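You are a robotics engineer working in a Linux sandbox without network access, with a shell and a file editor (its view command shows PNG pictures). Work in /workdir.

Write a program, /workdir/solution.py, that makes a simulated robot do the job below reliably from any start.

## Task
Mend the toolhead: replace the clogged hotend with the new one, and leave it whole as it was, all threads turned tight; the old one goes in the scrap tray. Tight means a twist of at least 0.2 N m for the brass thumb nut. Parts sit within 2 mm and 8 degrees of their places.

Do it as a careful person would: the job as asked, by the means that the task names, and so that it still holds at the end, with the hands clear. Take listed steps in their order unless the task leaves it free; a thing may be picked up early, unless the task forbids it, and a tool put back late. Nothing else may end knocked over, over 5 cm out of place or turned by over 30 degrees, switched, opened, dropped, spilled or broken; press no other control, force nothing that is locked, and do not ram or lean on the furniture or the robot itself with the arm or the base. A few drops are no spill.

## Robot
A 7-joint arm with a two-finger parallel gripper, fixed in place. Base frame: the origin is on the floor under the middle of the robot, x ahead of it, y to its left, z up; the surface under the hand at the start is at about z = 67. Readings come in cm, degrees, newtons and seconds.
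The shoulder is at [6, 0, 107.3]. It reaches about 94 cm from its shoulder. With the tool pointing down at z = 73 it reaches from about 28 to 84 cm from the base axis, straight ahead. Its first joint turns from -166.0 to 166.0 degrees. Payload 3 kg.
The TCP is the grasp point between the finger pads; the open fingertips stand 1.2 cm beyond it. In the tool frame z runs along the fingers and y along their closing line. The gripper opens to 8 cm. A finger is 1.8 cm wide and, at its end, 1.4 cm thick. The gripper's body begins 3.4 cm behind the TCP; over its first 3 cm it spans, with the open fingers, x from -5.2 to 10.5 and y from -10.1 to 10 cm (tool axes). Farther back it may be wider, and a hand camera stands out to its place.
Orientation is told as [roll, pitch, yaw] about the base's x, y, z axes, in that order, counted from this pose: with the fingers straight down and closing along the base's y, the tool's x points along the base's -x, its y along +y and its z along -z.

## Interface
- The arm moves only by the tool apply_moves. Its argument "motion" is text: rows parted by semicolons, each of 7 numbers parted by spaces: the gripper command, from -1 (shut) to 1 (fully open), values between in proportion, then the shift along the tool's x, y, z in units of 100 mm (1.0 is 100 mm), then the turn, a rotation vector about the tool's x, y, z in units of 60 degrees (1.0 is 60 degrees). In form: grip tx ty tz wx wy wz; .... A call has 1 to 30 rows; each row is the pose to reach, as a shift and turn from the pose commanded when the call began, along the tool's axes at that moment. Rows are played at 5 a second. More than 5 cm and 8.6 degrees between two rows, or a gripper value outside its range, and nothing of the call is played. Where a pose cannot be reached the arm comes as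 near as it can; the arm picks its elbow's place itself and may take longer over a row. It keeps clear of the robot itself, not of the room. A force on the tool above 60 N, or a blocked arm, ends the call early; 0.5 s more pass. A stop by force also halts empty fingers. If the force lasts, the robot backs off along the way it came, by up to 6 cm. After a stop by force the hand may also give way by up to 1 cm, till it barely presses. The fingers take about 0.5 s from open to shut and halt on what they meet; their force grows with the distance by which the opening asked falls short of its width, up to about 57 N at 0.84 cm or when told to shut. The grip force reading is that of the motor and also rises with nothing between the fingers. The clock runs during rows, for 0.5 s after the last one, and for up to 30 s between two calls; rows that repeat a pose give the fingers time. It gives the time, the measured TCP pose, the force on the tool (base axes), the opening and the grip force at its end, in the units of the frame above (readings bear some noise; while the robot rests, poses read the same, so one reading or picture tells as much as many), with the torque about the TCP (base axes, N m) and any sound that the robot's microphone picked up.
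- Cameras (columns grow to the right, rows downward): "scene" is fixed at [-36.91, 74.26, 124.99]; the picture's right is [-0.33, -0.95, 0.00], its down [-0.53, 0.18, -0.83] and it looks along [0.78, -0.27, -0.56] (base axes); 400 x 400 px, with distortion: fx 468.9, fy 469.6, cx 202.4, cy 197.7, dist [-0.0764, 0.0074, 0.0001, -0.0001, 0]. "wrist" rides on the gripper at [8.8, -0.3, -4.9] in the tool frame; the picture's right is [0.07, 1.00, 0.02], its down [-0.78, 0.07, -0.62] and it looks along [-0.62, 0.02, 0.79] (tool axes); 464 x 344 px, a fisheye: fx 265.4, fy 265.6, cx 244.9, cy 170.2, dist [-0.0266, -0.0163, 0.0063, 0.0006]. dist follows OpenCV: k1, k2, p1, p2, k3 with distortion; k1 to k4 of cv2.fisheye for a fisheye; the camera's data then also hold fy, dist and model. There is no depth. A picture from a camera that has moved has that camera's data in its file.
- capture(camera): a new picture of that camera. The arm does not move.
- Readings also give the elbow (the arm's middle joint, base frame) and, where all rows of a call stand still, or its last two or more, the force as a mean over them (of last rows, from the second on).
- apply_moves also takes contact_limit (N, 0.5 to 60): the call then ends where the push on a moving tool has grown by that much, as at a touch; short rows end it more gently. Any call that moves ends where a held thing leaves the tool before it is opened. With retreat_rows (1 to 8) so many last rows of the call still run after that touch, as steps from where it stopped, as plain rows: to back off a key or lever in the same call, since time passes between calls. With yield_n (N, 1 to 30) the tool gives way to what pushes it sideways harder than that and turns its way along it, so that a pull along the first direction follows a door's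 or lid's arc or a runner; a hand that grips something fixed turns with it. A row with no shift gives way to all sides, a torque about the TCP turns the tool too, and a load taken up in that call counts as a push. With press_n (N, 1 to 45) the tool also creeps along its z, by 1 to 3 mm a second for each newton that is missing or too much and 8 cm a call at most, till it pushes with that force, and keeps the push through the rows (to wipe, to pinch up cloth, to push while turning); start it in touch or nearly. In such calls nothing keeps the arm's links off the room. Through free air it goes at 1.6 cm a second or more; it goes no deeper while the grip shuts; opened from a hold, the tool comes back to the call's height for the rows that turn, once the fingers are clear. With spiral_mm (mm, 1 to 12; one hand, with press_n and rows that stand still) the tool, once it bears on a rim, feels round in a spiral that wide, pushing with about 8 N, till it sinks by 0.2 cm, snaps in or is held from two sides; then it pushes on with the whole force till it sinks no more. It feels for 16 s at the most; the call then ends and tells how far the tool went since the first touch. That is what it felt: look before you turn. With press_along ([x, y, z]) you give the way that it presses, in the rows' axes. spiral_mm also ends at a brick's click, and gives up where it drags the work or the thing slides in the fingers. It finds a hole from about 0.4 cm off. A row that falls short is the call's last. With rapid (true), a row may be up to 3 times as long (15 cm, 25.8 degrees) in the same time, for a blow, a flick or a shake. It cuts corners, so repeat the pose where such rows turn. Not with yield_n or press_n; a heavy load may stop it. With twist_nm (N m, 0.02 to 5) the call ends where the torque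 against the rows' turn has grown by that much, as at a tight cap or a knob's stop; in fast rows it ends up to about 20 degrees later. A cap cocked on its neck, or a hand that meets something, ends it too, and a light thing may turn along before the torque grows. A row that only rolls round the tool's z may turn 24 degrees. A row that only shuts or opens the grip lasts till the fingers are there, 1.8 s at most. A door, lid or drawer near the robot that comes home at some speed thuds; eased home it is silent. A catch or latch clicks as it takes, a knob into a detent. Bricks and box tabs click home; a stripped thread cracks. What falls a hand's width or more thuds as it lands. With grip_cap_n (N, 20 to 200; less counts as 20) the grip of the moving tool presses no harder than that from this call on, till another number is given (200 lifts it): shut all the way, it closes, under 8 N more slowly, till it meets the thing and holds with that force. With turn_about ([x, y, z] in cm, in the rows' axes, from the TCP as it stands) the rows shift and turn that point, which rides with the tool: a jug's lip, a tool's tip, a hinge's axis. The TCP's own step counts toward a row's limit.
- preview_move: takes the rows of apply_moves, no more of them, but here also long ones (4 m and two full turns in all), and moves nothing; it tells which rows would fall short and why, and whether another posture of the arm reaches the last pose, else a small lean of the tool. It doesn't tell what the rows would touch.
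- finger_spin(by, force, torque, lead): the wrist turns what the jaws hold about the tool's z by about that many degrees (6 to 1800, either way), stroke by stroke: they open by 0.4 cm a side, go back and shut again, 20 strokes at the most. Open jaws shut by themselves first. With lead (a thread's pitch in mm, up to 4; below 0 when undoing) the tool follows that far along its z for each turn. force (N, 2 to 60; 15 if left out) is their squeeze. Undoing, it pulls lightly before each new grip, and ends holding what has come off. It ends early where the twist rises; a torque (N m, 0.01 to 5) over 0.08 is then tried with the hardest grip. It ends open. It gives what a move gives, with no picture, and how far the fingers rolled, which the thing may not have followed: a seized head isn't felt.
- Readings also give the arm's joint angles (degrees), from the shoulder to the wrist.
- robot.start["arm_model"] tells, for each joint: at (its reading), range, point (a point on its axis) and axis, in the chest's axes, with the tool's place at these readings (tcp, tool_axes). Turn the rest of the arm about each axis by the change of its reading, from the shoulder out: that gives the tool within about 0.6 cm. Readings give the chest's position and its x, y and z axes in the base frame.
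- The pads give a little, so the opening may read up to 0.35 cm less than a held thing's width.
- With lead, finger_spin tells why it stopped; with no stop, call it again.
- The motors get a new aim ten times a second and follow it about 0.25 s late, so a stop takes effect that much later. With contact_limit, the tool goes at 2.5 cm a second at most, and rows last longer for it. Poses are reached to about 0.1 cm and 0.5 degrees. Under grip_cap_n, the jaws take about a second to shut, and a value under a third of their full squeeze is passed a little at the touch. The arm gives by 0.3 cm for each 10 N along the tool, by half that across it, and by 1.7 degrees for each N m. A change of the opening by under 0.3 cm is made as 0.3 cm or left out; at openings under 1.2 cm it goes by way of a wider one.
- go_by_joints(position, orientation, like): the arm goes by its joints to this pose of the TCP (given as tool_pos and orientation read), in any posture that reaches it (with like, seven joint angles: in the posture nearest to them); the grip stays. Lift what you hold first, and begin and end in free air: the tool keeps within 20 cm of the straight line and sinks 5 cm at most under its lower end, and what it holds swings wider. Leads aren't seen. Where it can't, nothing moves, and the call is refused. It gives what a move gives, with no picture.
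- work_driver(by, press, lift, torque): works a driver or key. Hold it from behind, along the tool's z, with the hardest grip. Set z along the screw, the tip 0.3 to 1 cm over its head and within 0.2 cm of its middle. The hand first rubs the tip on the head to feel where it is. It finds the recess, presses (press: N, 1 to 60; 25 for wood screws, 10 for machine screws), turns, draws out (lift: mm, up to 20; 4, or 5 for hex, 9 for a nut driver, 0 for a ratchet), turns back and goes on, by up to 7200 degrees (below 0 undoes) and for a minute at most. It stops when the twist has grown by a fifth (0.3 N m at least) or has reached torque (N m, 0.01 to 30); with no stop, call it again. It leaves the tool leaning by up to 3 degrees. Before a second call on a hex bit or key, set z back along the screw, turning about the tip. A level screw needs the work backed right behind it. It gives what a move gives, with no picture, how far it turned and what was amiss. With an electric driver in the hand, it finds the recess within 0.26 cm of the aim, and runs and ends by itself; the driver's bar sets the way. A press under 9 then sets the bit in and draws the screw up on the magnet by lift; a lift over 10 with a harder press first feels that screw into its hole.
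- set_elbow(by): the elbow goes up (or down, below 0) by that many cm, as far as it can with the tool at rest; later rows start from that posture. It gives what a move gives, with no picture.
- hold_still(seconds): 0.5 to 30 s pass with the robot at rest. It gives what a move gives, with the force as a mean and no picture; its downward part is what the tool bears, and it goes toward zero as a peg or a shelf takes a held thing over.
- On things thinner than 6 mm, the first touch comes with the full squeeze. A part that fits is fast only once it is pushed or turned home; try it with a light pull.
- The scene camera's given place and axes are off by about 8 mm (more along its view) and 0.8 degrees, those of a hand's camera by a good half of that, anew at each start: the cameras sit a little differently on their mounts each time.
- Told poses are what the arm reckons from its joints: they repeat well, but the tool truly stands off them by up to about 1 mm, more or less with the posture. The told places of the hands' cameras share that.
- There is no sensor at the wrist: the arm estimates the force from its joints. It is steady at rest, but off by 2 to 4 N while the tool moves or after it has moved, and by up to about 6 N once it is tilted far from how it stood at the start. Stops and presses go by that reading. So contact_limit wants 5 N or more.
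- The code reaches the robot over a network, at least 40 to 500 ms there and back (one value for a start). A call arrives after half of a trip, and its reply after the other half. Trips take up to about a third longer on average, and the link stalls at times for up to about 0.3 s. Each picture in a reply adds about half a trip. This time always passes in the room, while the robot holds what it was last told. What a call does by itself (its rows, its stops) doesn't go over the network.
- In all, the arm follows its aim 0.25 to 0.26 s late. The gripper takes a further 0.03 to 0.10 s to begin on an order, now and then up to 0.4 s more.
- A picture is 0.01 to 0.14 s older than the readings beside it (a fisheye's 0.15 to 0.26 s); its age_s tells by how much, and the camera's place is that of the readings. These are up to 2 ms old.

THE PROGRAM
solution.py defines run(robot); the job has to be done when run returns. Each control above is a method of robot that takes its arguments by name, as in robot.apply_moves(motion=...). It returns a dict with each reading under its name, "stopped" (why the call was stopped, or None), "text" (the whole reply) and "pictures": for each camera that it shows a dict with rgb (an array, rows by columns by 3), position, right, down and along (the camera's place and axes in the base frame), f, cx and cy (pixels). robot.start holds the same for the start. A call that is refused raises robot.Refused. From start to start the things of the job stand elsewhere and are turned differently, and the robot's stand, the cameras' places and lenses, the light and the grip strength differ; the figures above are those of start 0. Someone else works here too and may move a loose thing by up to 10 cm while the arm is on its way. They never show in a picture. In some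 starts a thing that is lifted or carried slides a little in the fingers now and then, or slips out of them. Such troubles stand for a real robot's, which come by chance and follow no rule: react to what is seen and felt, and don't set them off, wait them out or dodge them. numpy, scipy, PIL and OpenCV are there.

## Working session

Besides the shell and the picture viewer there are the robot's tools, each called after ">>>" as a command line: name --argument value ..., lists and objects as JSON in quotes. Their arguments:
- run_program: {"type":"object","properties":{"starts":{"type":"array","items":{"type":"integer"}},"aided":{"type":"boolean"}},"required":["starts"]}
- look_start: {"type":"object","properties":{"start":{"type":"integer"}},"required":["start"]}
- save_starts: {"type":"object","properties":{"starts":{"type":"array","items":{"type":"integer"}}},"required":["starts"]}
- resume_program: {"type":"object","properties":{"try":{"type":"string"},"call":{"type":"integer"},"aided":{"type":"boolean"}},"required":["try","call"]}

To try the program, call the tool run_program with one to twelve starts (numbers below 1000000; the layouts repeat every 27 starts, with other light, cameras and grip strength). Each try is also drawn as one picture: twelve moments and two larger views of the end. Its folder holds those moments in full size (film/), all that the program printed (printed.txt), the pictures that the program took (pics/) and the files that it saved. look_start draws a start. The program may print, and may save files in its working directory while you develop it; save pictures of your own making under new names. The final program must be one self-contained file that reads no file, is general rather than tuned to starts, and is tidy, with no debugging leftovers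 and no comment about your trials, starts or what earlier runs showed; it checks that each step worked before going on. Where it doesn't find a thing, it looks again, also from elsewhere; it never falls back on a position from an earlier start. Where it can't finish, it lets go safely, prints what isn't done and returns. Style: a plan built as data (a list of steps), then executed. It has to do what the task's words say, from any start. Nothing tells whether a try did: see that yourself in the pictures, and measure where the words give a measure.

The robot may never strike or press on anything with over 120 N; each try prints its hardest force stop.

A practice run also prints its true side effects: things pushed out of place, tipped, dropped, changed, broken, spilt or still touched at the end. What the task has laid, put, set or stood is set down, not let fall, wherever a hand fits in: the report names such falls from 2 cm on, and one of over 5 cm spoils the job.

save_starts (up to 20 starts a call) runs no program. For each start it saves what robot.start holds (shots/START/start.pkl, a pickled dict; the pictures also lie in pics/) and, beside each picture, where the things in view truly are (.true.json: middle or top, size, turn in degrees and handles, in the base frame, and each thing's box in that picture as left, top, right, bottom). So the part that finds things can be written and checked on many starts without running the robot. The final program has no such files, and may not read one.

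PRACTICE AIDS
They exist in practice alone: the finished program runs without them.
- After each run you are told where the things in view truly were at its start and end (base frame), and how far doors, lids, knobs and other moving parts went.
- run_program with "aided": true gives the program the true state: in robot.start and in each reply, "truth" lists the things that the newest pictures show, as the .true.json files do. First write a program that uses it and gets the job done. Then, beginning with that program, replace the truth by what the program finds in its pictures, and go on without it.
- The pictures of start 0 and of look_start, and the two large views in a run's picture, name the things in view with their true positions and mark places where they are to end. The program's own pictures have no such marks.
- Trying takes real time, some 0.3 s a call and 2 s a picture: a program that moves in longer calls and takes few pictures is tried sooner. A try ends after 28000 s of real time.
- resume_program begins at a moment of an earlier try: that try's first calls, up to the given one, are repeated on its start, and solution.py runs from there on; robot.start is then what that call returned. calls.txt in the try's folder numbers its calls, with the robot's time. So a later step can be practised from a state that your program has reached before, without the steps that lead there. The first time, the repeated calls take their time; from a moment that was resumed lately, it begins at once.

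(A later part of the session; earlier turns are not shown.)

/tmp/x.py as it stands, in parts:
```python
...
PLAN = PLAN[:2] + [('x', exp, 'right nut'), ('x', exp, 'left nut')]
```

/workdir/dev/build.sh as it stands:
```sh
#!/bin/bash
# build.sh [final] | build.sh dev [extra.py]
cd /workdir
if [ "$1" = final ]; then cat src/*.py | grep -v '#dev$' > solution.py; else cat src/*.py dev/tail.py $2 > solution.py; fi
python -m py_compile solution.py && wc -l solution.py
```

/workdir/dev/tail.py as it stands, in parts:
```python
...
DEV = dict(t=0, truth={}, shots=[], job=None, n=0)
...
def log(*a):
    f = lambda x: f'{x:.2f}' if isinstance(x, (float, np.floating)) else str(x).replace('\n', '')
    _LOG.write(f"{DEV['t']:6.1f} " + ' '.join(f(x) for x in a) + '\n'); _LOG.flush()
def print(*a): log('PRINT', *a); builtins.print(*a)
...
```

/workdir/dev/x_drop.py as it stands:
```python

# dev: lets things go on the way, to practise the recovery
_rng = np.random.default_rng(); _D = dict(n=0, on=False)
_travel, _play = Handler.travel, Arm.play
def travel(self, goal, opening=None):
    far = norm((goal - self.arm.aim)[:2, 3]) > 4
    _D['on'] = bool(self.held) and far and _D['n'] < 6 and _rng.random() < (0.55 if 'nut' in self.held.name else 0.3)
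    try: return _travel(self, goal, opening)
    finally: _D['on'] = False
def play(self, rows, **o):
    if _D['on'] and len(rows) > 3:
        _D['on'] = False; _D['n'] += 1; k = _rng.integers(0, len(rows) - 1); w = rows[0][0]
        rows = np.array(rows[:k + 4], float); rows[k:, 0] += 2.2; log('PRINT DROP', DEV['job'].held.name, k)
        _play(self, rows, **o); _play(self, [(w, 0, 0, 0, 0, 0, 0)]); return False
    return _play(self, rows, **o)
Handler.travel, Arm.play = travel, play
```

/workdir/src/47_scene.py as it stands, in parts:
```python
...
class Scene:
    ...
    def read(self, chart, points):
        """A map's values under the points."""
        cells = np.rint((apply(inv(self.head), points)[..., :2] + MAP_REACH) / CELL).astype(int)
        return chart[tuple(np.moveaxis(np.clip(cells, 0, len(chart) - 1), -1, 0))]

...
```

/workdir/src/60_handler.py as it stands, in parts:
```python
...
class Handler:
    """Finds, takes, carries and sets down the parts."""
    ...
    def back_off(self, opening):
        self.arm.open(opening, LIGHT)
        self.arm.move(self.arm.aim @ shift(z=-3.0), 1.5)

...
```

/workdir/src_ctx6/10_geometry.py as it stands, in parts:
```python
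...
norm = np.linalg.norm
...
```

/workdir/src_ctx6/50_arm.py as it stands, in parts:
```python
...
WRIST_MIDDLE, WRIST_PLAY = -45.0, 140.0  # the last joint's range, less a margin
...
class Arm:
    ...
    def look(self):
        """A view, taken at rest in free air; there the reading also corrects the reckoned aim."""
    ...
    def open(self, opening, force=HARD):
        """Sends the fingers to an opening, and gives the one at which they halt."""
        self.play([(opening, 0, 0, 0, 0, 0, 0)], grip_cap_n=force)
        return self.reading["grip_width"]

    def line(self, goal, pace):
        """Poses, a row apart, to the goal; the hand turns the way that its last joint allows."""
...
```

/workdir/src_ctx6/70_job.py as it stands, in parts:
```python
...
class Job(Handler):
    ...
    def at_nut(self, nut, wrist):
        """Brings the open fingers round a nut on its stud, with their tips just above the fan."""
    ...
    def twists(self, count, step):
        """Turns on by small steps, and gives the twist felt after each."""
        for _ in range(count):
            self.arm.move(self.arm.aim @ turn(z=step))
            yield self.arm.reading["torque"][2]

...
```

```bash
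cd /workdir && cat > /tmp/t.py <<'E'
import glob,re,ast,numpy as np
for d in sorted(glob.glob('/workdir/runs/03[013]_start*')):
    L=open(d+'/log.txt').read().split('\n'); last=None; size=None; gf=0
    for i,l in enumerate(L):
        if ' size ' in l: size=l.split()[-1]
        m=re.search(r' w ([\d.]+) ([\d.]+) ',l)
        if m: g=float(m[2])
        if re.match(r'\s*[\d.]+ stroke',l): last=ast.literal_eval(l[l.rindex('['):])
        if re.match(r'\s*[\d.]+ tight',l):
            t=ast.literal_eval(l[l.rindex('['):]); pk=l.split()[3]; vals=np.array(l[l.index('[')+1:l.index(']')].split(),float); gf=g
        if re.match(r'\s*[\d.]+ after',l):
            a=ast.literal_eval(l[l.rindex('['):])
            print(d[-12:],size,'grip',gf,'peak',pk,'mean %.2f'%vals.mean(),len(vals),[x[1] for x in last],[x[1] for x in t],[x[1] for x in a])
E
python /tmp/t.py
```

```text
/030_start10 1.10 grip 54.5 peak 0.61 mean 0.49 9 [22.0, -7.0] [22.0, -12.0] [22.0, -12.0]
/030_start10 1.10 grip 54.8 peak 0.59 mean 0.47 8 [-114.0, -12.0] [-119.0, -12.0] [-119.0, -12.0]
/030_start12 1.08 grip 65.0 peak 0.53 mean 0.32 11 [149.0, -129.0] [149.0, -138.0] [149.0, -139.0]
/030_start12 1.08 grip 65.1 peak 0.54 mean 0.38 14 [-37.0, -139.0] [-49.0, -139.0] [-49.0, -139.0]
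/030_start14 1.07 grip 64.1 peak 0.53 mean 0.79 2 [171.0, -4.0] [171.0, -9.0] [171.0, -9.0]
/030_start14 1.07 grip 63.8 peak 0.52 mean 0.47 5 [111.0, -9.0] [106.0, -9.0] [106.0, -9.0]
/030_start16 0.91 grip 55.6 peak 0.44 mean 0.17 24 [-38.0, -54.0] [-38.0, -76.0] [-38.0, -76.0]
/030_start16 0.91 grip 55.5 peak 0.54 mean 0.32 19 [82.0, -76.0] [67.0, -76.0] [67.0, -76.0]
/030_start17 1.04 grip 42.8 peak 0.46 mean 0.25 24 [108.0, -21.0] [108.0, -31.0] [108.0, -31.0]
/030_start17 1.04 grip 43.1 peak 0.46 mean 0.20 24 [-48.0, -31.0] [-58.0, -31.0] [-58.0, -31.0]
s/030_start4 0.99 grip 58.4 peak 0.35 mean 0.18 24 [35.0, 69.0] [35.0, 46.0] [35.0, 46.0]
s/030_start4 0.99 grip 57.7 peak 0.36 mean 0.24 24 [-85.0, 46.0] [-105.0, 46.0] [-105.0, 46.0]
s/030_start5 0.91 grip 56.3 peak 0.33 mean 0.18 24 [-131.0, 63.0] [-131.0, 43.0] [-131.0, 43.0]
s/030_start5 0.91 grip 55.9 peak 0.38 mean 0.22 24 [-112.0, 43.0] [-129.0, 43.0] [-129.0, 43.0]
s/030_start8 0.92 grip 50.8 peak 0.40 mean 0.23 24 [-168.0, 117.0] [-168.0, 91.0] [-168.0, 91.0]
/031_start18 1.04 grip 32.0 peak 0.42 mean 0.25 24 [-92.0, 132.0] [-92.0, 126.0] [-92.0, 126.0]
/031_start18 1.04 grip 32.2 peak 0.40 mean 0.17 24 [-106.0, 126.0] [-112.0, 126.0] [-112.0, 126.0]
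/031_start19 1.07 grip 42.8 peak 0.52 mean 0.41 7 [-118.0, 123.0] [-118.0, 119.0] [-118.0, 119.0]
s/031_start2 0.98 grip 63.1 peak 0.56 mean 0.31 23 [90.0, -174.0] [90.0, 173.0] [90.0, 173.0]
/031_start20 1.00 grip 66.7 peak 0.52 mean 0.52 3 [-4.0, 1.0] [-4.0, 0.0] [-4.0, -1.0]
/031_start20 1.00 grip 66.9 peak 0.70 mean 0.70 3 [0.0, -1.0] [-7.0, -1.0] [-8.0, -1.0]
/031_start21 1.04 grip 39.6 peak 0.37 mean 0.20 24 [116.0, -18.0] [116.0, -23.0] [116.0, -23.0]
/031_start21 1.04 grip 39.5 peak 0.41 mean 0.19 24 [2.0, -23.0] [-5.0, -23.0] [-5.0, -23.0]
031_start211 1.11 grip 64.1 peak 0.45 mean 0.19 24 [77.0, 62.0] [77.0, 41.0] [77.0, 41.0]
031_start224 0.92 grip 29.9 peak 0.50 mean 0.35 24 [-161.0, -150.0] [-161.0, -159.0] [-161.0, -159.0]
031_start224 0.92 grip 30.0 peak 0.46 mean 0.34 24 [72.0, -159.0] [72.0, -159.0] [72.0, -159.0]
/031_start25 0.90 grip 53.8 peak 0.44 mean 0.26 24 [124.0, -13.0] [124.0, -33.0] [124.0, -33.0]
/031_start25 0.90 grip 54.0 peak 0.41 mean 0.28 24 [-10.0, -33.0] [-28.0, -33.0] [-29.0, -33.0]
/033_start19 1.07 grip 43.2 peak 0.58 mean 0.34 17 [-119.0, -20.0] [-119.0, -27.0] [-119.0, -27.0]
/033_start19 1.07 grip 42.9 peak 0.68 mean 0.68 3 [-30.0, -27.0] [-33.0, -27.0] [-33.0, -27.0]
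s/033_start2 0.99 grip 62.8 peak 0.51 mean 0.32 24 [89.0, 114.0] [89.0, 90.0] [89.0, 90.0]
s/033_start2 0.99 grip 62.8 peak 0.56 mean 0.37 13 [8.0, 90.0] [-5.0, 90.0] [-5.0, 90.0]
033_start211 1.11 grip 63.7 peak 0.54 mean 0.54 3 [-125.0, 85.0] [-125.0, 77.0] [-125.0, 77.0]
033_start211 1.11 grip 64.3 peak 0.54 mean 0.39 6 [-9.0, 77.0] [-17.0, 77.0] [-17.0, 77.0]
033_start226 1.09 grip 38.6 peak 0.38 mean 0.15 24 [24.0, 8.0] [24.0, -1.0] [24.0, -1.0]
033_start226 1.09 grip 39.1 peak 0.45 mean 0.28 24 [-129.0, -1.0] [-132.0, -1.0] [-132.0, -1.0]
/033_start23 0.92 grip 38.7 peak 0.51 mean 0.26 24 [-124.0, -110.0] [-124.0, -126.0] [-124.0, -126.0]
/033_start23 0.92 grip 39.2 peak 0.56 mean 0.56 3 [-93.0, -126.0] [-97.0, -126.0] [-97.0, -126.0]
033_start237 1.04 grip 44.1 peak 0.55 mean 0.38 8 [104.0, -23.0] [104.0, -29.0] [104.0, -29.0]
033_start237 1.04 grip 44.3 peak 0.54 mean 0.46 4 [-68.0, -29.0] [-72.0, -29.0] [-72.0, -29.0]
/033_start26 1.09 grip 61.2 peak 0.55 mean 0.38 5 [144.0, -178.0] [144.0, 177.0] [144.0, 177.0]
/033_start26 1.09 grip 61.3 peak 0.55 mean 0.35 6 [154.0, 177.0] [151.0, 177.0] [151.0, 177.0]
```

```bash
cd /workdir && head -3 runs/034_start563/log.txt | cut -c1-150; head -3 runs/034_start558/log.txt | cut -c1-150; head -3 runs/034_start555/log.txt | cut -c1-150; grep -B3 " tight " runs/034_start563/log.txt | cut -c1-170 | tail -4;  grep -B3 " tight " runs/034_start558/log.txt | cut -c1-170 | tail -4; df -h /workdir | tail -1; du -sh runs
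```

```text
   0.0 ===== find the toolhead
   0.8     . 1 apply [-15.44  52.22  98.3 ] 0.5 [ 0.  -0.2] F [-0.1, 0.0, 0.0] T 0.02 w 7.99 0.00 [128   9 -16 121   3  50 110]  
   4.1     . 2 go_by [-1.94 56.45 98.31] 98.0 [-4.9 -0.8] F [1.9, 1.6, 0.0] T -0.04 w 7.99 0.00 [101  12  -3 116   0  57   0]  
   0.0 ===== find the toolhead
   0.8     . 1 apply [  5.55  45.61 105.51] -0.1 [0. 0.] F [0.0, -0.1, 0.1] T 0.00 w 7.99 0.10 [ 61 -17  29 137   9  58  83]  
   3.5     . 2 go_by [  5.43  57.02 105.5 ] 90.5 [-4.9 -0. ] F [-1.1, -0.3, -0.4] T 0.04 w 7.99 0.10 [ 88   7   3 111   0  67   0]  
   0.0 ===== find the toolhead
   0.7     . 1 apply [-9.05 39.46 95.62] 0.0 [0. 0.] F [-0.1, 0.0, 0.1] T -0.01 w 8.00 0.10 [ 85 -12  27 150   8  41 105]  
   4.0     . 2 go_by [-1.9  56.48 95.57] 98.2 [-4.9 -0.7] F [-0.5, 0.3, 0.4] T 0.07 w 8.00 0.00 [ 97  14   1 117   0  54   0]  
 757.5     . 432 apply [-0.04  4.48  6.05] -43.0 [-0.2  0.1] F [2.7, 1.3, -0.9] T -0.07 w 2.90 0.00 [ 80  46  -4 111   7  24  70]  
 763.4     . 433 apply [0.07 4.52 6.08] -42.9 [-0.1 -0.1] F [1.6, 3.8, 0.1] T 0.16 w 2.10 45.90 [ 79  46  -4 111   7  24  70]  
 769.8     . 434 apply [0.05 4.54 6.09] -42.7 [ 0.2 -0.3] F [1.6, 5.1, -0.5] T 0.22 w 2.09 46.50 [ 78  46  -3 111   5  23  71]  
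 769.8 tight -0.00 0.27 [ 0.06 -0.02 -0.2  -0.01  0.03  0.08  0.27  0.16  0.36  0.19  0.19  0.21  0.07  0.1   0.09  0.08  0.13  0.13  0.26  0.16  0.2   0.2   0.13  0.15] 
 673.2     . 398 apply [-0.    5.    6.72] -43.8 [ 0.1 -0.1] F [-0.3, -1.0, -0.4] T 0.10 w 3.17 0.10 [ 87  55 -12  82  15  44  67]  
 679.1     . 399 apply [0.03 4.97 6.68] -43.9 [-0.1 -0.1] F [-1.2, -1.2, -0.3] T -0.14 w 2.38 45.20 [ 87  56 -13  82  15  45  67]  
 685.1     . 400 apply [0.05 4.94 6.7 ] -43.9 [-0.1 -0.1] F [-0.1, -1.3, -0.7] T -0.13 w 2.38 44.90 [ 87  56 -12  82  14  45  68]  
 685.1 tight 0.14 0.27 [ 0.19  0.25  0.24  0.27  0.31  0.15  0.15 -0.19 -0.04 -0.05 -0.08 -0.05  0.01  0.12  0.3   0.26  0.12 -0.03 -0.15  0.01 -0.14 -0.15 -0.08  0.16] [
/dev/vda        252G  5.8G   76G   8% /
4.3G	runs
```

```bash
cd /workdir && cat > dev/x_ramp.py <<'E'

# dev: after the job, measures how far past its seat each nut had been turned
_WEAK = [(-15.44, 52.22), (5.55, 45.61), (-9.05, 39.46)]
_inspect = Job.inspect
def _ramp(self):
    _inspect(self)
    if not any(norm(self.home[:2] - w) < 0.15 for w in _WEAK): return
    for name in ("left nut", "right nut"):
        nut = self.scene.parts[name]
        def yaw():
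            ts = [t for t in DEV['all'] or [] if t['name'] == 'brass thumb nut']
            return min(ts, key=lambda t: norm((self.scene.head @ nut.seat)[:3, 3] - t['centre']))['yaw'] if ts else None
        self.at_nut(nut, WRIST_MIDDLE); self.arm.look()
        idle = np.mean(list(self.twists(12, 1.0)))
        log('RAMP0', name, yaw(), idle)
        self.arm.open(0.0)
        log('RAMPback', name, [(yaw(), round(t - idle, 2)) for t in self.twists(40, -3.0)])
        log('RAMPfwd', name, [(yaw(), round(t - idle, 2)) for t in self.twists(100, 1.5)])
        self.back_off(self.width + 0.8)
PLAN[-1] = (PLAN[-1][0], _ramp)
_init = Handler.__init__
def _i(self, robot):
    _init(self, robot)
    if any(norm(self.home[:2] - w) < 0.15 for w in _WEAK): _D['n'] = 99
Handler.__init__ = _i
E
cat dev/x_drop.py dev/x_ramp.py > /tmp/x.py; dev/build.sh dev /tmp/x.py
```

```text
1629 solution.py
```

>>> run_program --starts '[563,558,555,15,221,213,224,238,24,25,8,12]' --aided true

```text
start 563: the program ran to its end; ended at 1117 s after 838 calls; force stops 0; side effects: none; picture: runs/035_start563/film.png
truly, at the start (base frame, cm): new hotend middle [34.0, 43.5, 65.5], turned 156.0 degrees; fan shroud middle [24.5, 54.8, 68.5], turned -48.0 degrees; brass thumb nut middle [21.6, 58.1, 69.3], turned -37.0 degrees; brass thumb nut middle [27.5, 51.5, 69.2], turned 66.0 degrees; clogged hotend middle [24.5, 54.8, 66.7], turned -48.0 degrees; scrap tray top [12.6, 69.1, 64.8], turned -42.0 degrees; linear bearing middle [-16.9, 74.2, 65.5], turned -1.0 degrees; linear bearing middle [-9.3, 74.1, 65.5], turned -1.0 degrees; bearing rest middle [-13.0, 76.3, 64.8], turned -1.0 degrees; linear bearing middle [-16.8, 78.6, 65.5], turned -1.0 degrees; linear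 bearing middle [-9.2, 78.5, 65.5], turned -1.0 degrees; levelling wheel middle [1.3, 76.7, 65.2], turned -94.0 degrees
truly, at the end (base frame, cm): new hotend middle [24.5, 54.8, 66.7], turned -48.0 degrees; fan shroud middle [24.5, 54.9, 68.5], turned -48.0 degrees; brass thumb nut middle [21.6, 58.1, 69.1], turned -92.0 degrees; brass thumb nut middle [27.5, 51.5, 69.1], turned -94.0 degrees; clogged hotend middle [12.7, 68.9, 65.8], turned -50.0 degrees; scrap tray top [12.6, 69.1, 64.8], turned -42.0 degrees; scrap tray middle [12.6, 69.1, 65.7], turned -42.0 degrees; toolhead leaflet middle [36.3, 79.7, 76.6], turned -66.0 degrees; levelling wheel middle [1.3, 76.7, 65.2], turned -94.0 degrees; levelling wheel middle [10.6, 86.5, 65.2], turned -40.0 degrees; linear bearing middle [-9.3, 74.1, 65.5], turned -1.0 degrees
measure the toolhead: the views of the toolhead do not agree
tighten the right nut: the right nut is not tight yet
The right nut is tightened to about 0.33 N m.
The left nut is tightened to about 0.39 N m.
The toolhead is mended.

start 558: the program ran to its end; ended at 1003 s after 735 calls; force stops 0; side effects: none; picture: runs/035_start558/film.png
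truly, at the start (base frame, cm): new hotend middle [36.4, 70.9, 70.6], turned -94.0 degrees; fan shroud middle [26.2, 66.3, 74.0], turned -45.0 degrees; brass thumb nut middle [22.6, 69.8, 74.8], turned -13.0 degrees; brass thumb nut middle [29.7, 62.8, 74.8], turned -73.0 degrees; clogged hotend middle [26.1, 66.3, 72.0], turned -45.0 degrees; scrap tray top [15.9, 78.5, 69.9], turned -44.0 degrees
truly, at the end (base frame, cm): new hotend middle [26.1, 66.3, 72.0], turned -45.0 degrees; fan shroud middle [26.1, 66.3, 74.0], turned -45.0 degrees; brass thumb nut middle [22.6, 69.8, 74.7], turned 12.0 degrees; brass thumb nut middle [29.7, 62.8, 74.7], turned -48.0 degrees; clogged hotend middle [16.0, 78.5, 71.0], turned -109.0 degrees; scrap tray top [15.9, 78.5, 69.9], turned -44.0 degrees; scrap tray middle [15.9, 78.5, 70.9], turned -44.0 degrees; toolhead leaflet middle [43.0, 90.8, 81.6], turned -47.0 degrees; levelling wheel middle [5.7, 86.6, 70.3], turned -51.0 degrees; levelling wheel middle [11.5, 93.1, 70.3], turned -62.0 degrees; linear bearing middle [-7.0, 78.1, 70.6], turned -89.0 degrees; linear bearing middle [-7.1, 85.3, 70.6], turned -89.0 degrees; bearing rest middle [-9.2, 81.7, 69.8], turned -89.0 degrees; linear bearing middle [-11.3, 78.0, 70.6], turned -89.0 degrees
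put the clogged hotend in the scrap tray: the clogged hotend has slipped out of the fingers
The right nut is tightened to about 0.52 N m.
The left nut is tightened to about 0.52 N m.
The toolhead is mended.

start 555: the program ran to its end; ended at 997 s after 765 calls; force stops 1, the hardest at 60 N; side effects: none; picture: runs/035_start555/film.png
truly, at the start (base frame, cm): new hotend middle [37.7, 71.0, 68.2], turned 149.0 degrees; fan shroud middle [28.9, 66.7, 71.2], turned -43.0 degrees; brass thumb nut middle [25.7, 69.8, 71.8], turned 149.0 degrees; brass thumb nut middle [32.2, 63.6, 71.8], turned -43.0 degrees; clogged hotend middle [28.9, 66.7, 69.4], turned -43.0 degrees; scrap tray top [17.1, 71.7, 67.5], turned -38.0 degrees
truly, at the end (base frame, cm): new hotend middle [28.9, 66.6, 69.4], turned -44.0 degrees; fan shroud middle [28.9, 66.8, 71.2], turned -44.0 degrees; brass thumb nut middle [25.7, 69.8, 71.8], turned 21.0 degrees; brass thumb nut middle [32.2, 63.6, 71.8], turned 76.0 degrees; clogged hotend middle [17.1, 71.6, 68.5], turned -40.0 degrees; scrap tray top [17.1, 71.9, 67.5], turned -38.0 degrees; scrap tray middle [17.1, 71.9, 68.5], turned -38.0 degrees; toolhead leaflet middle [54.9, 81.3, 80.6], turned -45.0 degrees; levelling wheel middle [6.8, 90.5, 68.0], turned -32.0 degrees; linear bearing middle [-2.8, 81.5, 68.3], turned -29.0 degrees; linear bearing middle [-4.9, 77.7, 68.3], turned -29.0 degrees; levelling wheel middle [11.3, 100.0, 68.0], turned -1.0 degrees; bearing rest middle [-7.3, 81.5, 67.5], turned -29.0 degrees
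The right nut is tightened to about 0.26 N m.
tighten the left nut: a stroke of the wrist has been cut short
The left nut is tightened to about 0.51 N m.
The toolhead is mended.

start 15: the program ran to its end; ended at 1171 s after 610 calls; force stops 0; side effects: none; picture: runs/035_start15/film.png
truly, at the start (base frame, cm): new hotend middle [37.7, 71.0, 68.2], turned 149.0 degrees; fan shroud middle [28.9, 66.7, 71.2], turned -43.0 degrees; brass thumb nut middle [25.7, 69.8, 71.8], turned 149.0 degrees; brass thumb nut middle [32.2, 63.6, 71.8], turned -43.0 degrees; clogged hotend middle [28.9, 66.7, 69.4], turned -43.0 degrees; scrap tray top [17.1, 71.7, 67.5], turned -38.0 degrees; red t-shirt middle [69.3, 31.1, 67.4], its own corners (two of the hem, then the upper outer ends) [[66.2, 6.8, 67.3], [45.1, 26.7, 67.4], [59.9, 53.4, 67.5], [92.1, 22.9, 67.5]], the middle of its top edge [81.2, 43.7, 67.3], 100% lying open
truly, at the end (base frame, cm): new hotend middle [28.9, 66.7, 69.4], turned -43.0 degrees; fan shroud middle [29.0, 66.8, 71.2], turned -43.0 degrees; brass thumb nut middle [25.7, 69.8, 71.8], turned -79.0 degrees; brass thumb nut middle [32.2, 63.6, 71.8], turned -166.0 degrees; clogged hotend middle [17.1, 71.5, 68.5], turned -40.0 degrees; scrap tray top [17.0, 71.8, 67.5], turned -38.0 degrees; scrap tray middle [17.0, 71.8, 68.5], turned -38.0 degrees; levelling wheel middle [6.8, 90.5, 68.0], turned -32.0 degrees; toolhead leaflet middle [54.9, 81.3, 80.6], turned -45.0 degrees; linear bearing middle [-2.8, 81.5, 68.3], turned -29.0 degrees; linear bearing middle [-4.9, 77.7, 68.3], turned -29.0 degrees; levelling wheel middle [11.3, 100.0, 68.0], turned -1.0 degrees; bearing rest middle [-7.3, 81.5, 67.5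], turned -29.0 degrees; levelling wheel middle [4.0, 100.0, 68.0], turned -43.0 degrees; levelling wheel middle [-2.3, 95.1, 68.0], turned -58.0 degrees; linear bearing middle [-9.7, 85.3, 68.3], turned -29.0 degrees
take off the shroud: the shroud has slipped out of the fingers
put the shroud back: the shroud has slipped out of the fingers
put the shroud back: the shroud has slipped out of the fingers
put the shroud back: the shroud has slipped out of the fingers
The right nut is tightened to about 0.30 N m.
The left nut is tightened to about 0.54 N m.
The toolhead is mended.

start 221: the program ran to its end; ended at 1134 s after 643 calls; force stops 0; side effects: none; picture: runs/035_start221/film.png
truly, at the start (base frame, cm): new hotend middle [25.3, 56.0, 68.7], turned 75.0 degrees; fan shroud middle [13.3, 61.6, 71.7], turned -44.0 degrees; brass thumb nut middle [10.1, 64.7, 72.3], turned -44.0 degrees; brass thumb nut middle [16.4, 58.5, 72.4], turned -149.0 degrees; clogged hotend middle [13.2, 61.6, 69.9], turned -44.0 degrees; scrap tray top [2.9, 71.7, 68.1], turned -62.0 degrees; linear bearing middle [-18.0, 66.9, 68.8], turned -49.0 degrees; linear bearing middle [-14.9, 69.5, 68.8], turned -49.0 degrees; bearing rest middle [-18.9, 71.0, 68.1], turned -49.0 degrees; linear bearing middle [-22.9, 72.6, 68.8], turned -49.0 degrees; linear bearing middle [-19.9, 75.2, 68.8], turned -49.0 degrees; scrap tray middle [2.9, 71.7, 69.1], turned -62.0 degrees; levelling wheel middle [-7.0, 78.4, 68.5], turned -2.0 degrees
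truly, at the end (base frame, cm): new hotend middle [13.2, 61.6, 69.9], turned 136.0 degrees; fan shroud middle [13.2, 61.7, 71.7], turned -44.0 degrees; brass thumb nut middle [10.1, 64.7, 72.3], turned 174.0 degrees; brass thumb nut middle [16.4, 58.5, 72.3], turned 79.0 degrees; clogged hotend middle [2.9, 71.7, 69.1], turned -49.0 degrees; scrap tray top [2.9, 71.7, 68.1], turned -62.0 degrees; scrap tray middle [2.9, 71.7, 69.1], turned -62.0 degrees; levelling wheel middle [-7.0, 78.4, 68.5], turned -2.0 degrees; levelling wheel middle [-1.2, 83.7, 68.5], turned 0.0 degrees; linear bearing middle [-14.9, 69.5, 68.8], turned -49.0 degrees; linear bearing middle [-18.0, 66.9, 68.8], turned -49.0 degrees; toolhead leaflet middle [38.8, 74.4, 79.1], turned -61.0 degrees; bearing rest middle [-18.9, 71.0, 68.1], turned -49.0 degrees; linear bearing middle [-19.9, 75.2, 68.8], turned -49.0 degrees; levelling wheel middle [-11.5, 87.1, 68.5], turned -31.0 degrees; levelling wheel middle [-4.9, 93.2, 68.5], turned -24.0 degrees
set the right nut aside: the right nut has slipped out of the fingers
set the right nut aside: the arm has not got where it was sent
set the left nut aside: the left nut has slipped out of the fingers
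take off the shroud: the shroud has slipped out of the fingers
fit the new hotend: the new hotend has slipped out of the fingers
put the shroud back: the shroud has slipped out of the fingers
start the right nut: the right nut has slipped out of the fingers
The right nut is tightened to about 0.59 N m.
The left nut is tightened to about 0.54 N m.
The toolhead is mended.

start 213: the program ran to its end; ended at 1251 s after 595 calls; force stops 0; side effects: none; picture: runs/035_start213/film.png
truly, at the start (base frame, cm): new hotend middle [39.8, 60.0, 76.5], turned 114.0 degrees; fan shroud middle [23.1, 66.3, 80.0], turned -47.0 degrees; brass thumb nut middle [19.6, 70.0, 80.7], turned -47.0 degrees; brass thumb nut middle [26.6, 62.6, 80.7], turned -47.0 degrees; clogged hotend middle [23.0, 66.3, 78.0], turned -47.0 degrees; scrap tray top [16.1, 81.1, 75.8], turned 139.0 degrees
truly, at the end (base frame, cm): new hotend middle [23.0, 66.3, 78.0], turned 43.0 degrees; fan shroud middle [23.0, 66.3, 80.0], turned -47.0 degrees; brass thumb nut middle [19.6, 70.0, 80.7], turned -51.0 degrees; brass thumb nut middle [26.6, 62.6, 80.7], turned 46.0 degrees; clogged hotend middle [15.9, 81.3, 77.0], turned -51.0 degrees; scrap tray top [16.1, 81.1, 75.8], turned 139.0 degrees; scrap tray middle [16.1, 81.1, 76.9], turned 139.0 degrees; toolhead leaflet middle [40.2, 84.9, 90.2], turned -48.0 degrees; levelling wheel middle [2.1, 88.7, 76.3], turned -85.0 degrees; levelling wheel middle [8.5, 94.7, 76.3], turned -45.0 degrees; linear bearing middle [-7.8, 81.9, 76.6], turned -30.0 degrees; linear bearing middle [-10.3, 77.5, 76.6], turned -30.0 degrees; levelling wheel middle [-2.7, 95.1, 76.3], turned -14.0 degrees; bearing rest middle [-13.0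, 81.9, 75.8], turned -30.0 degrees; linear bearing middle [-15.6, 86.4, 76.6], turned -30.0 degrees; linear bearing middle [-18.1, 81.9, 76.6], turned -30.0 degrees
set the left nut aside: the arm has not got where it was sent
fit the new hotend: the new hotend has slipped out of the fingers
The right nut is tightened to about 0.57 N m.
start the left nut: the left nut has slipped out of the fingers
start the left nut: the left nut has slipped out of the fingers
start the left nut: the left nut has slipped out of the fingers
start the left nut: the left nut has slipped out of the fingers
start the left nut: something is in the way under the left nut
start the left nut: the left nut has slipped out of the fingers
The left nut is tightened to about 0.66 N m.
The toolhead is mended.

start 224: the program ran to its end; ended at 854 s after 462 calls; force stops 0; side effects: none; picture: runs/035_start224/film.png
truly, at the start (base frame, cm): new hotend middle [44.8, 57.8, 64.4], turned 54.0 degrees; fan shroud middle [27.5, 63.7, 67.5], turned -1.0 degrees; brass thumb nut middle [23.1, 63.8, 68.0], turned -1.0 degrees; brass thumb nut middle [32.0, 63.6, 68.0], turned -1.0 degrees; clogged hotend middle [27.5, 63.6, 65.7], turned -1.0 degrees; scrap tray top [13.0, 65.8, 63.8], turned 5.0 degrees; linear bearing middle [-10.0, 51.1, 64.5], turned -20.0 degrees; linear bearing middle [-2.9, 48.6, 64.5], turned -20.0 degrees; linear bearing middle [-8.7, 54.8, 64.5], turned -20.0 degrees; bearing rest middle [-5.8, 51.7, 63.8], turned -20.0 degrees; linear bearing middle [-1.6, 52.3, 64.5], turned -20.0 degrees; levelling wheel middle [-9.7, 62.4, 64.2], turned -13.0 degrees; belt clamp middle [-25.2, 45.8, 64.1], turned 2.0 degrees; levelling wheel middle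 [-7.1, 69.3, 64.2], turned -42.0 degrees; heated bed middle [-23.8, 64.7, 65.0], turned -9.0 degrees; levelling wheel middle [-1.2, 73.6, 64.2], turned -35.0 degrees
truly, at the end (base frame, cm): new hotend middle [27.6, 63.6, 65.7], turned -1.0 degrees; fan shroud middle [27.6, 63.7, 67.5], turned -1.0 degrees; brass thumb nut middle [23.1, 63.8, 68.0], turned -49.0 degrees; brass thumb nut middle [32.0, 63.6, 68.0], turned 93.0 degrees; clogged hotend middle [13.0, 65.7, 64.8], turned 50.0 degrees; scrap tray top [13.0, 66.0, 63.8], turned 5.0 degrees; scrap tray middle [13.0, 66.0, 64.7], turned 5.0 degrees; toolhead leaflet middle [29.0, 91.0, 76.3], turned -4.0 degrees; linear bearing middle [-1.6, 52.3, 64.5], turned -20.0 degrees; levelling wheel middle [-1.2, 73.6, 64.2], turned -35.0 degrees; linear bearing middle [-2.9, 48.6, 64.5], turned -20.0 degrees; levelling wheel middle [-7.1, 69.3, 64.2], turned -42.0 degrees; bearing rest middle [-5.8, 51.7, 63.8], turned -20.0 degrees; linear bearing middle [-8.7, 54.8, 64.5], turned -20.0 degrees; levelling wheel middle [-9.7, 62.4, 64.2], turned -13.0 degrees; linear bearing middle [-10.0, 51.1, 64.5], turned -20.0 degrees
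set the left nut aside: the left nut has slipped out of the fingers
The right nut is tightened to about 0.36 N m.
The left nut is tightened to about 0.47 N m.
The toolhead is mended.

start 238: the program ran to its end; ended at 747 s after 433 calls; force stops 0; side effects: none; picture: runs/035_start238/film.png
truly, at the start (base frame, cm): new hotend middle [21.1, 56.1, 75.0], turned 43.0 degrees; fan shroud middle [20.1, 70.2, 78.7], turned -46.0 degrees; brass thumb nut middle [16.4, 74.0, 79.3], turned -46.0 degrees; brass thumb nut middle [23.8, 66.4, 79.4], turned -96.0 degrees; clogged hotend middle [20.1, 70.1, 76.5], turned -46.0 degrees; scrap tray top [6.4, 83.2, 74.2], turned -33.0 degrees
truly, at the end (base frame, cm): new hotend middle [20.1, 70.2, 76.5], turned 45.0 degrees; fan shroud middle [20.1, 70.3, 78.6], turned -46.0 degrees; brass thumb nut middle [16.4, 74.0, 79.3], turned -27.0 degrees; brass thumb nut middle [23.8, 66.4, 79.3], turned 56.0 degrees; clogged hotend middle [6.3, 83.2, 75.4], turned -44.0 degrees; scrap tray top [6.3, 83.2, 74.2], turned -33.0 degrees; scrap tray middle [6.3, 83.2, 75.2], turned -33.0 degrees; toolhead leaflet middle [40.3, 86.5, 88.3], turned -26.0 degrees; levelling wheel middle [-5.3, 93.7, 74.8], turned -9.0 degrees; levelling wheel middle [2.1, 105.1, 74.8], turned -70.0 degrees; linear bearing middle [-15.0, 90.3, 75.1], turned -39.0 degrees; linear bearing middle [-17.9, 86.9, 75.1], turned -39.0 degrees; levelling wheel middle [-13.1, 100.5, 74.8], turned -96.0 degrees; bearing rest middle [-19.5, 91.1, 74.2], turned -39.0 degrees
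unscrew the right nut: a stroke of the wrist has been cut short
set the left nut aside: the arm has not got where it was sent
fit the new hotend: the new hotend has slipped out of the fingers
The right nut is tightened to about 0.57 N m.
The left nut is tightened to about 0.62 N m.
The toolhead is mended.

start 24: the program ran to its end; ended at 760 s after 353 calls; force stops 0; side effects: none; picture: runs/035_start24/film.png
truly, at the start (base frame, cm): new hotend middle [39.8, 60.0, 76.5], turned 114.0 degrees; fan shroud middle [23.1, 66.3, 80.0], turned -47.0 degrees; brass thumb nut middle [19.6, 70.0, 80.7], turned -47.0 degrees; brass thumb nut middle [26.6, 62.6, 80.7], turned -47.0 degrees; clogged hotend middle [23.0, 66.3, 78.0], turned -47.0 degrees; scrap tray top [16.1, 81.1, 75.8], turned 139.0 degrees
truly, at the end (base frame, cm): new hotend middle [39.8, 60.0, 76.5], turned 114.0 degrees; fan shroud middle [12.3, 56.0, 76.2], turned -47.0 degrees; brass thumb nut middle [9.7, 66.0, 76.3], turned 107.0 degrees; brass thumb nut middle [22.1, 53.0, 76.3], turned 115.0 degrees; clogged hotend middle [18.4, 74.9, 76.5], turned 132.0 degrees; scrap tray top [15.6, 81.7, 75.8], turned 137.0 degrees; scrap tray middle [15.6, 81.7, 76.9], turned 137.0 degrees; toolhead leaflet middle [40.2, 84.9, 90.2], turned -48.0 degrees; levelling wheel middle [2.1, 88.7, 76.3], turned -85.0 degrees; levelling wheel middle [8.5, 94.7, 76.3], turned -45.0 degrees; linear bearing middle [-7.8, 81.9, 76.7], turned -30.0 degrees; levelling wheel middle [-2.7, 95.1, 76.3], turned -14.0 degrees; linear bearing middle [-10.3, 77.5, 76.7], turned -30.0 degrees; bearing rest middle [-13.0, 81.9, 75.8], turned -30.0 degrees; levelling wheel middle [3.9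, 104.8, 76.3], turned 4.0 degrees; linear bearing middle [-15.6, 86.4, 76.7], turned -30.0 degrees
set the right nut aside: the arm has not got where it was sent
set the left nut aside: the arm has not got where it was sent
put the clogged hotend in the scrap tray: the clogged hotend has slipped out of the fingers
put the clogged hotend in the scrap tray: there is no room for the fingers at the clogged hotend
put the clogged hotend in the scrap tray: there is no room for the fingers at the clogged hotend
put the clogged hotend in the scrap tray: there is no room for the fingers at the clogged hotend
put the clogged hotend in the scrap tray: there is no room for the fingers at the clogged hotend
put the clogged hotend in the scrap tray: there is no room for the fingers at the clogged hotend
put the clogged hotend in the scrap tray: there is no room for the fingers at the clogged hotend
put the clogged hotend in the scrap tray: there is no room for the fingers at the clogged hotend
put the clogged hotend in the scrap tray: there is no room for the fingers at the clogged hotend
put the clogged hotend in the scrap tray: there is no room for the fingers at the clogged hotend
Not done: put the clogged hotend in the scrap tray; fit the new hotend; put the shroud back; start the right nut; tighten the right nut; start the left nut; tighten the left nut; check the finished toolhead

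start 25: the program ran to its end; ended at 486 s after 292 calls; force stops 0; side effects: none; picture: runs/035_start25/film.png
truly, at the start (base frame, cm): new hotend middle [18.5, 42.9, 67.7], turned -75.0 degrees; fan shroud middle [16.1, 64.3, 70.7], turned -39.0 degrees; brass thumb nut middle [12.7, 67.1, 71.2], turned -39.0 degrees; brass thumb nut middle [19.5, 61.6, 71.2], turned -39.0 degrees; clogged hotend middle [16.1, 64.3, 68.9], turned -39.0 degrees; scrap tray top [4.6, 74.2, 67.1], turned -39.0 degrees; red t-shirt middle [57.7, 32.7, 66.9], its own corners (two of the hem, then the upper outer ends) [[56.6, 9.4, 66.9], [35.1, 26.9, 67.0], [47.2, 53.4, 67.0], [80.1, 26.6, 67.0]], the middle of its top edge [68.2, 45.6, 66.9], 100% lying open
truly, at the end (base frame, cm): new hotend middle [18.5, 42.9, 67.7], turned -75.0 degrees; fan shroud middle [16.0, 64.3, 70.7], turned -39.0 degrees; brass thumb nut middle [12.7, 67.1, 71.7], turned -99.0 degrees; brass thumb nut middle [17.5, 51.7, 67.5], turned 125.0 degrees; clogged hotend middle [16.1, 64.3, 68.9], turned -39.0 degrees; scrap tray top [4.6, 74.2, 67.1], turned -39.0 degrees; scrap tray middle [4.6, 74.2, 68.0], turned -39.0 degrees; toolhead leaflet middle [28.7, 82.4, 79.2], turned -38.0 degrees; levelling wheel middle [-3.4, 83.5, 67.5], turned 9.0 degrees; linear bearing middle [-15.8, 75.9, 67.8], turned -26.0 degrees; linear bearing middle [-17.5, 72.4, 67.8], turned -26.0 degrees; levelling wheel middle [-13.3, 85.1, 67.5], turned -91.0 degrees; levelling wheel middle [-2.4, 96.1, 67.5], turned -77.0 degrees; bearing rest middle [-19.9, 75.7, 67.0], turned -26.0 degrees; linear bearing middle [-22.3, 79.1, 67.8], turned -26.0 degrees; linear bearing middle [-24.0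, 75.5, 67.8], turned -26.0 degrees
set the right nut aside: the right nut has slipped out of the fingers
set the left nut aside: the arm has not got where it was sent
set the left nut aside: the left nut has slipped out of the fingers
set the left nut aside: the left nut is caught
set the left nut aside: the left nut is caught
set the left nut aside: the left nut is caught
set the left nut aside: the left nut is caught
set the left nut aside: the left nut is caught
set the left nut aside: the left nut is caught
set the left nut aside: the left nut is caught
set the left nut aside: the left nut is caught
Not done: set the left nut aside; take off the shroud; put the clogged hotend in the scrap tray; fit the new hotend; put the shroud back; start the right nut; tighten the right nut; start the left nut; tighten the left nut; check the finished toolhead

start 8: the program ran to its end; ended at 1262 s after 769 calls; force stops 0; side effects: none; picture: runs/035_start8/film.png
truly, at the start (base frame, cm): new hotend middle [44.8, 57.8, 64.4], turned 54.0 degrees; fan shroud middle [27.5, 63.7, 67.5], turned -1.0 degrees; brass thumb nut middle [23.1, 63.8, 68.0], turned -1.0 degrees; brass thumb nut middle [32.0, 63.6, 68.0], turned -1.0 degrees; clogged hotend middle [27.5, 63.6, 65.7], turned -1.0 degrees; scrap tray top [13.0, 65.8, 63.8], turned 5.0 degrees; linear bearing middle [-2.9, 48.6, 64.5], turned -20.0 degrees; linear bearing middle [-10.0, 51.1, 64.5], turned -20.0 degrees; linear bearing middle [-1.6, 52.3, 64.5], turned -20.0 degrees; bearing rest middle [-5.8, 51.7, 63.8], turned -20.0 degrees; linear bearing middle [-8.7, 54.8, 64.5], turned -20.0 degrees; belt clamp middle [-25.2, 45.8, 64.1], turned 2.0 degrees; levelling wheel middle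 [-9.7, 62.4, 64.2], turned -13.0 degrees; levelling wheel middle [-7.1, 69.3, 64.2], turned -42.0 degrees; heated bed middle [-23.8, 64.7, 65.0], turned -9.0 degrees; scrap tray middle [13.0, 65.8, 64.7], turned 5.0 degrees
truly, at the end (base frame, cm): new hotend middle [27.5, 63.6, 65.7], turned -1.0 degrees; fan shroud middle [27.6, 63.7, 67.5], turned -1.0 degrees; brass thumb nut middle [23.1, 63.8, 68.0], turned 109.0 degrees; brass thumb nut middle [32.0, 63.6, 68.0], turned -101.0 degrees; clogged hotend middle [10.1, 65.7, 64.8], turned -90.0 degrees; scrap tray top [10.1, 66.0, 63.8], turned 6.0 degrees; scrap tray middle [10.1, 66.0, 64.7], turned 6.0 degrees; toolhead leaflet middle [29.0, 91.0, 76.3], turned -4.0 degrees; linear bearing middle [-1.6, 52.3, 64.5], turned -20.0 degrees; levelling wheel middle [-1.2, 73.6, 64.2], turned -35.0 degrees; linear bearing middle [-2.9, 48.6, 64.5], turned -20.0 degrees; levelling wheel middle [-7.1, 69.3, 64.2], turned -42.0 degrees; bearing rest middle [-5.8, 51.7, 63.8], turned -20.0 degrees; linear bearing middle [-8.7, 54.8, 64.5], turned -20.0 degrees; levelling wheel middle [-9.7, 62.4, 64.2], turned -13.0 degrees; linear bearing middle [-10.0, 51.1, 64.5], turned -20.0 degrees
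set the right nut aside: the right nut has slipped out of the fingers
set the left nut aside: something is in the way under the left nut
set the left nut aside: the left nut has slipped out of the fingers
set the left nut aside: the arm has not got where it was sent
put the clogged hotend in the scrap tray: the clogged hotend has slipped out of the fingers
start the right nut: the right nut has slipped out of the fingers
start the right nut: the right nut has slipped out of the fingers
start the right nut: something is in the way under the right nut
start the right nut: something is in the way under the right nut
start the right nut: the right nut has slipped out of the fingers
start the right nut: the right nut has slipped out of the fingers
The right nut is tightened to about 0.46 N m.
The left nut is tightened to about 0.51 N m.
The toolhead is mended.

start 12: the program ran to its end; ended at 842 s after 416 calls; force stops 0; side effects: none; picture: runs/035_start12/film.png
truly, at the start (base frame, cm): new hotend middle [45.1, 48.8, 70.9], turned 36.0 degrees; fan shroud middle [59.1, 41.4, 74.4], turned -89.0 degrees; brass thumb nut middle [59.0, 46.5, 75.1], turned 0.0 degrees; brass thumb nut middle [59.2, 36.2, 75.2], turned -23.0 degrees; clogged hotend middle [59.1, 41.4, 72.3], turned -89.0 degrees; scrap tray top [57.8, 59.0, 70.1], turned -106.0 degrees; red t-shirt middle [62.3, -11.8, 69.9], its own corners (two of the hem, then the upper outer ends) [[42.8, -27.0, 69.9], [42.1, 2.3, 70.0], [71.6, 10.8, 70.0], [72.8, -33.9, 70.0]], the middle of its top edge [79.9, -11.3, 69.9], 100% lying open
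truly, at the end (base frame, cm): new hotend middle [59.0, 41.3, 72.3], turned -88.0 degrees; fan shroud middle [59.0, 41.4, 74.4], turned -89.0 degrees; brass thumb nut middle [59.0, 46.5, 75.1], turned -54.0 degrees; brass thumb nut middle [59.2, 36.2, 75.1], turned -142.0 degrees; clogged hotend middle [57.7, 58.9, 71.2], turned -71.0 degrees; scrap tray top [57.8, 59.0, 70.1], turned -106.0 degrees; scrap tray middle [57.8, 59.0, 71.0], turned -106.0 degrees; toolhead leaflet middle [82.3, 46.4, 82.7], turned -100.0 degrees; levelling wheel middle [58.8, 71.6, 70.5], turned -75.0 degrees; levelling wheel middle [70.3, 73.0, 70.5], turned -113.0 degrees; linear bearing middle [44.6, 75.3, 70.8], turned -91.0 degrees; linear bearing middle [39.8, 75.4, 70.8], turned -91.0 degrees; levelling wheel middle [59.9, 82.1, 70.5], turned -129.0 degrees; bearing rest middle [42.3, 78.9, 70.1], turned -91.0 degrees; levelling wheel middle [69.2, 82.0, 70.5], turned -118.0 degrees; linear bearing middle [44.7, 82.4, 70.8], turned -91.0 degrees
set the right nut aside: the arm has not got where it was sent
set the left nut aside: the arm has not got where it was sent
set the left nut aside: the arm has not got where it was sent
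put the shroud back: the shroud has slipped out of the fingers
The right nut is tightened to about 0.55 N m.
The left nut is tightened to about 0.59 N m.
The toolhead is mended.
```

```bash
cd /workdir; cat > /tmp/r.py <<'E'
import re,numpy as np,cv2
W,H=520,300; ims=[]
for s in (563,558,555):
    L=[l for l in open(f'/workdir/runs/035_start{s}/log.txt') if 'RAMP' in l]
    for k in (0,3):
        y0=float(L[k].split()[4]); im=np.full((H,W,3),255,np.uint8)
        X=lambda a:int(400+a*6); Y=lambda t:int(170-t*250)
        for t in (-.4,-.2,0,.2,.4,.6): cv2.line(im,(0,Y(t)),(W,Y(t)),(200,200,200),1); cv2.putText(im,str(t),(2,Y(t)),0,.4,(0,0,0))
        for a in range(-60,20,10): cv2.line(im,(X(a),0),(X(a),H),(200,200,200) if a else (0,0,0),1); cv2.putText(im,str(a),(X(a),H-4),0,.4,(0,0,0))
        for j,c in ((1,(255,0,0)),(2,(0,0,255))):
            d=np.array(eval(L[k+j][L[k+j].index('['):]),float)
            for y,t in d: cv2.circle(im,(X(-((y-y0+180)%360-180)),Y(t)),2,c,-1)
        cv2.putText(im,f'{s} {L[k].split()[2]}',(60,20),0,.6,(0,0,0)); ims.append(im)
cv2.imwrite('/tmp/m.png',np.vstack([np.hstack(ims[0::2]),np.hstack(ims[1::2])]))
E
python /tmp/r.py; grep -B5 -A6 "cut short" runs/035_start555/log.txt | cut -c1-330; grep -B4 -A4 "cut short" runs/035_start238/log.txt | cut -c1-330; grep "calibrate" runs/035_start563/log.txt | cut -c1-330
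```

```text
 646.6     . 380 apply [-0.06  4.46  6.03] -47.0 [0. 0.] F [-2.4, -3.2, -0.1] T 0.14 w 2.13 18.20 [78 60 -5 77  6 43 72]  
 646.6 stroke [0.09, -0.1, 0.14] [(71.3, -135.0), (71.0, 76.0)]
 653.6     . 381 apply [-0.11  4.51  6.01] -47.0 [-0.1  0.1] F [-3.3, -5.2, -0.5] T 0.10 w 2.13 18.50 [78 60 -5 77  6 44 72]  
 653.6 stroke [0.3, 0.0, 0.1] [(71.2, -16.0), (71.0, 76.0)]
 655.7     . 382 apply [-0.32  4.71  6.06] 13.8 [-0.3  0.8] F [0.0, 0.3, 0.1] T 0.10 w 2.83 0.00 [70 60  6 77 -8 45 19] stopped in row 5: the force on the tool passed its limit at 60 N (the readings are from after the stop); the commanded pose is now the measured one stops so far: 1, the hardest at 60 N / stopped in row 5: the f
 655.7 PRINT tighten the left nut: a stroke of the wrist has been cut short
 655.7 ===== tighten the left nut
 656.5     . 383 apply [-0.31  4.74  6.04] 13.7 [-0.2  0.8] F [0.3, 0.0, 0.7] T 0.08 w 2.83 0.80 [70 60  6 77 -8 45 19]  stops so far: 1, the hardest at 60 N
 657.2     . 384 apply [-0.31  4.72  6.14] 13.7 [-0.2  0.8] F [-0.1, 0.3, -0.4] T 0.10 w 2.83 0.10 [70 60  6 77 -8 45 19]  stops so far: 1, the hardest at 60 N
 659.4     . 385 apply [-0.01  4.53  6.16] -47.3 [ 0.2 -0.2] F [0.0, 0.5, 0.7] T 0.01 w 2.83 0.10 [78 60 -4 77  5 43 73]  stops so far: 1, the hardest at 60 N
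 660.1     . 386 apply [-0.01  4.51  6.16] -47.1 [ 0.1 -0.1] F [-0.2, 0.5, 0.5] T 0.00 w 2.83 0.20 [78 60 -4 77  5 43 72]  stops so far: 1, the hardest at 60 N
 661.1     . 387 apply [0.   4.5  6.15] -47.1 [ 0.1 -0.1] F [-0.2, 0.4, 0.5] T 0.00 w 3.73 0.10 [78 60 -4 77  5 43 72]  stops so far: 1, the hardest at 60 N
 140.5 lag -0.03 [0.5, 0.9, -0.7] [(78.3, -46.0), (79.4, 135.0)]
 141.9     . 76 apply [ 0.1  -5.37  8.6 ] -164.9 [-0.2  0.1] F [-0.4, 0.0, -1.4] T 0.00 w 0.00 39.10 [  54   46   25   93  -24   47 -151] stopped in row 3: the held thing left the tool; the commanded pose is now the measured one stopped in row 3: the held thing left the tool; the commanded pose is now the measured one
 142.7     . 77 apply [ 0.1  -5.36  8.31] -164.9 [-0.  -0.2] F [0.0, -7.3, 25.3] T 0.00 w 0.00 39.40 [  54   46   25   93  -25   46 -150]  
 149.8     . 78 apply [-0.03 -5.35  7.06] -164.6 [-0.2 -0.1] F [0.8, 0.0, -0.2] T 0.03 w 2.52 53.10 [  54   47   24   93  -25   45 -150]  
 149.8 PRINT unscrew the right nut: a stroke of the wrist has been cut short
 149.8 ===== unscrew the right nut
 151.0     . 79 apply [-0.03 -5.35  7.06] -164.6 [-0.1 -0.2] F [0.7, 0.1, -0.1] T 0.03 w 3.31 0.10 [  54   47   24   93  -25   45 -150]  
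 151.8     . 80 apply [-0.03 -5.35  7.05] -164.6 [-0.1 -0.2] F [1.0, 0.0, -0.3] T 0.04 w 3.31 0.10 [  54   47   24   93  -25   45 -150]  
 152.5     . 81 apply [-0.02 -5.35  7.07] -164.6 [0.2 0.1] F [-0.2, 0.1, -1.0] T 0.00 w 3.31 0.00 [  54   48   24   93  -25   46 -151]  
  36.4 calibrate 0.00 [ 0.18  0.1   0.19 -0.05  0.01 -0.04  0.26 -0.32 -0.24  0.22  0.18  0.13  0.19] [np.float64(0.855681513396787), np.float64(0.823776534057287), np.float64(0.5748812492466249), np.float64(0.818814640791815), np.float64(0.7894192890056129), np.float64(0.7589507426484144), np.float64(0.7895585624046395)]
  46.7 calibrate 0.29 [ 0.   -0.01 -0.   -0.06 -0.02  0.    0.19  0.08  0.17 -0.04 -0.02  0.13  0.19] [np.float64(0.8659399870400116), np.float64(0.7919100247896634), np.float64(0.3722682516810759), np.float64(0.8174830538945793), np.float64(0.8054007092730326), np.float64(0.7796979105247641), np.float64(0.814261143682675)]
  73.3 calibrate 0.00 [ 0.01 -0.    0.07  0.05 -0.01 -0.02  0.02  0.1   0.    0.08 -0.06  0.13  0.19] [np.float64(0.8369409122711858), np.float64(0.8145988218245968), np.float64(0.6061380806740255), np.float64(0.7937645809137316), np.float64(0.7844447209284856), np.float64(0.7585216504798088), np.float64(0.8309335561899038)]
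  83.5 calibrate 0.23 [ 0.   -0.01 -0.   -0.06 -0.02  0.    0.15  0.09  0.12 -0.03  0.    0.13  0.18] [np.float64(0.845986328125), np.float64(0.8249699183872767), np.float64(0.5520088583488135), np.float64(0.7757767466374893), np.float64(0.8075837620871932), np.float64(0.7676767202524039), np.float64(0.8369730081644144)]
```

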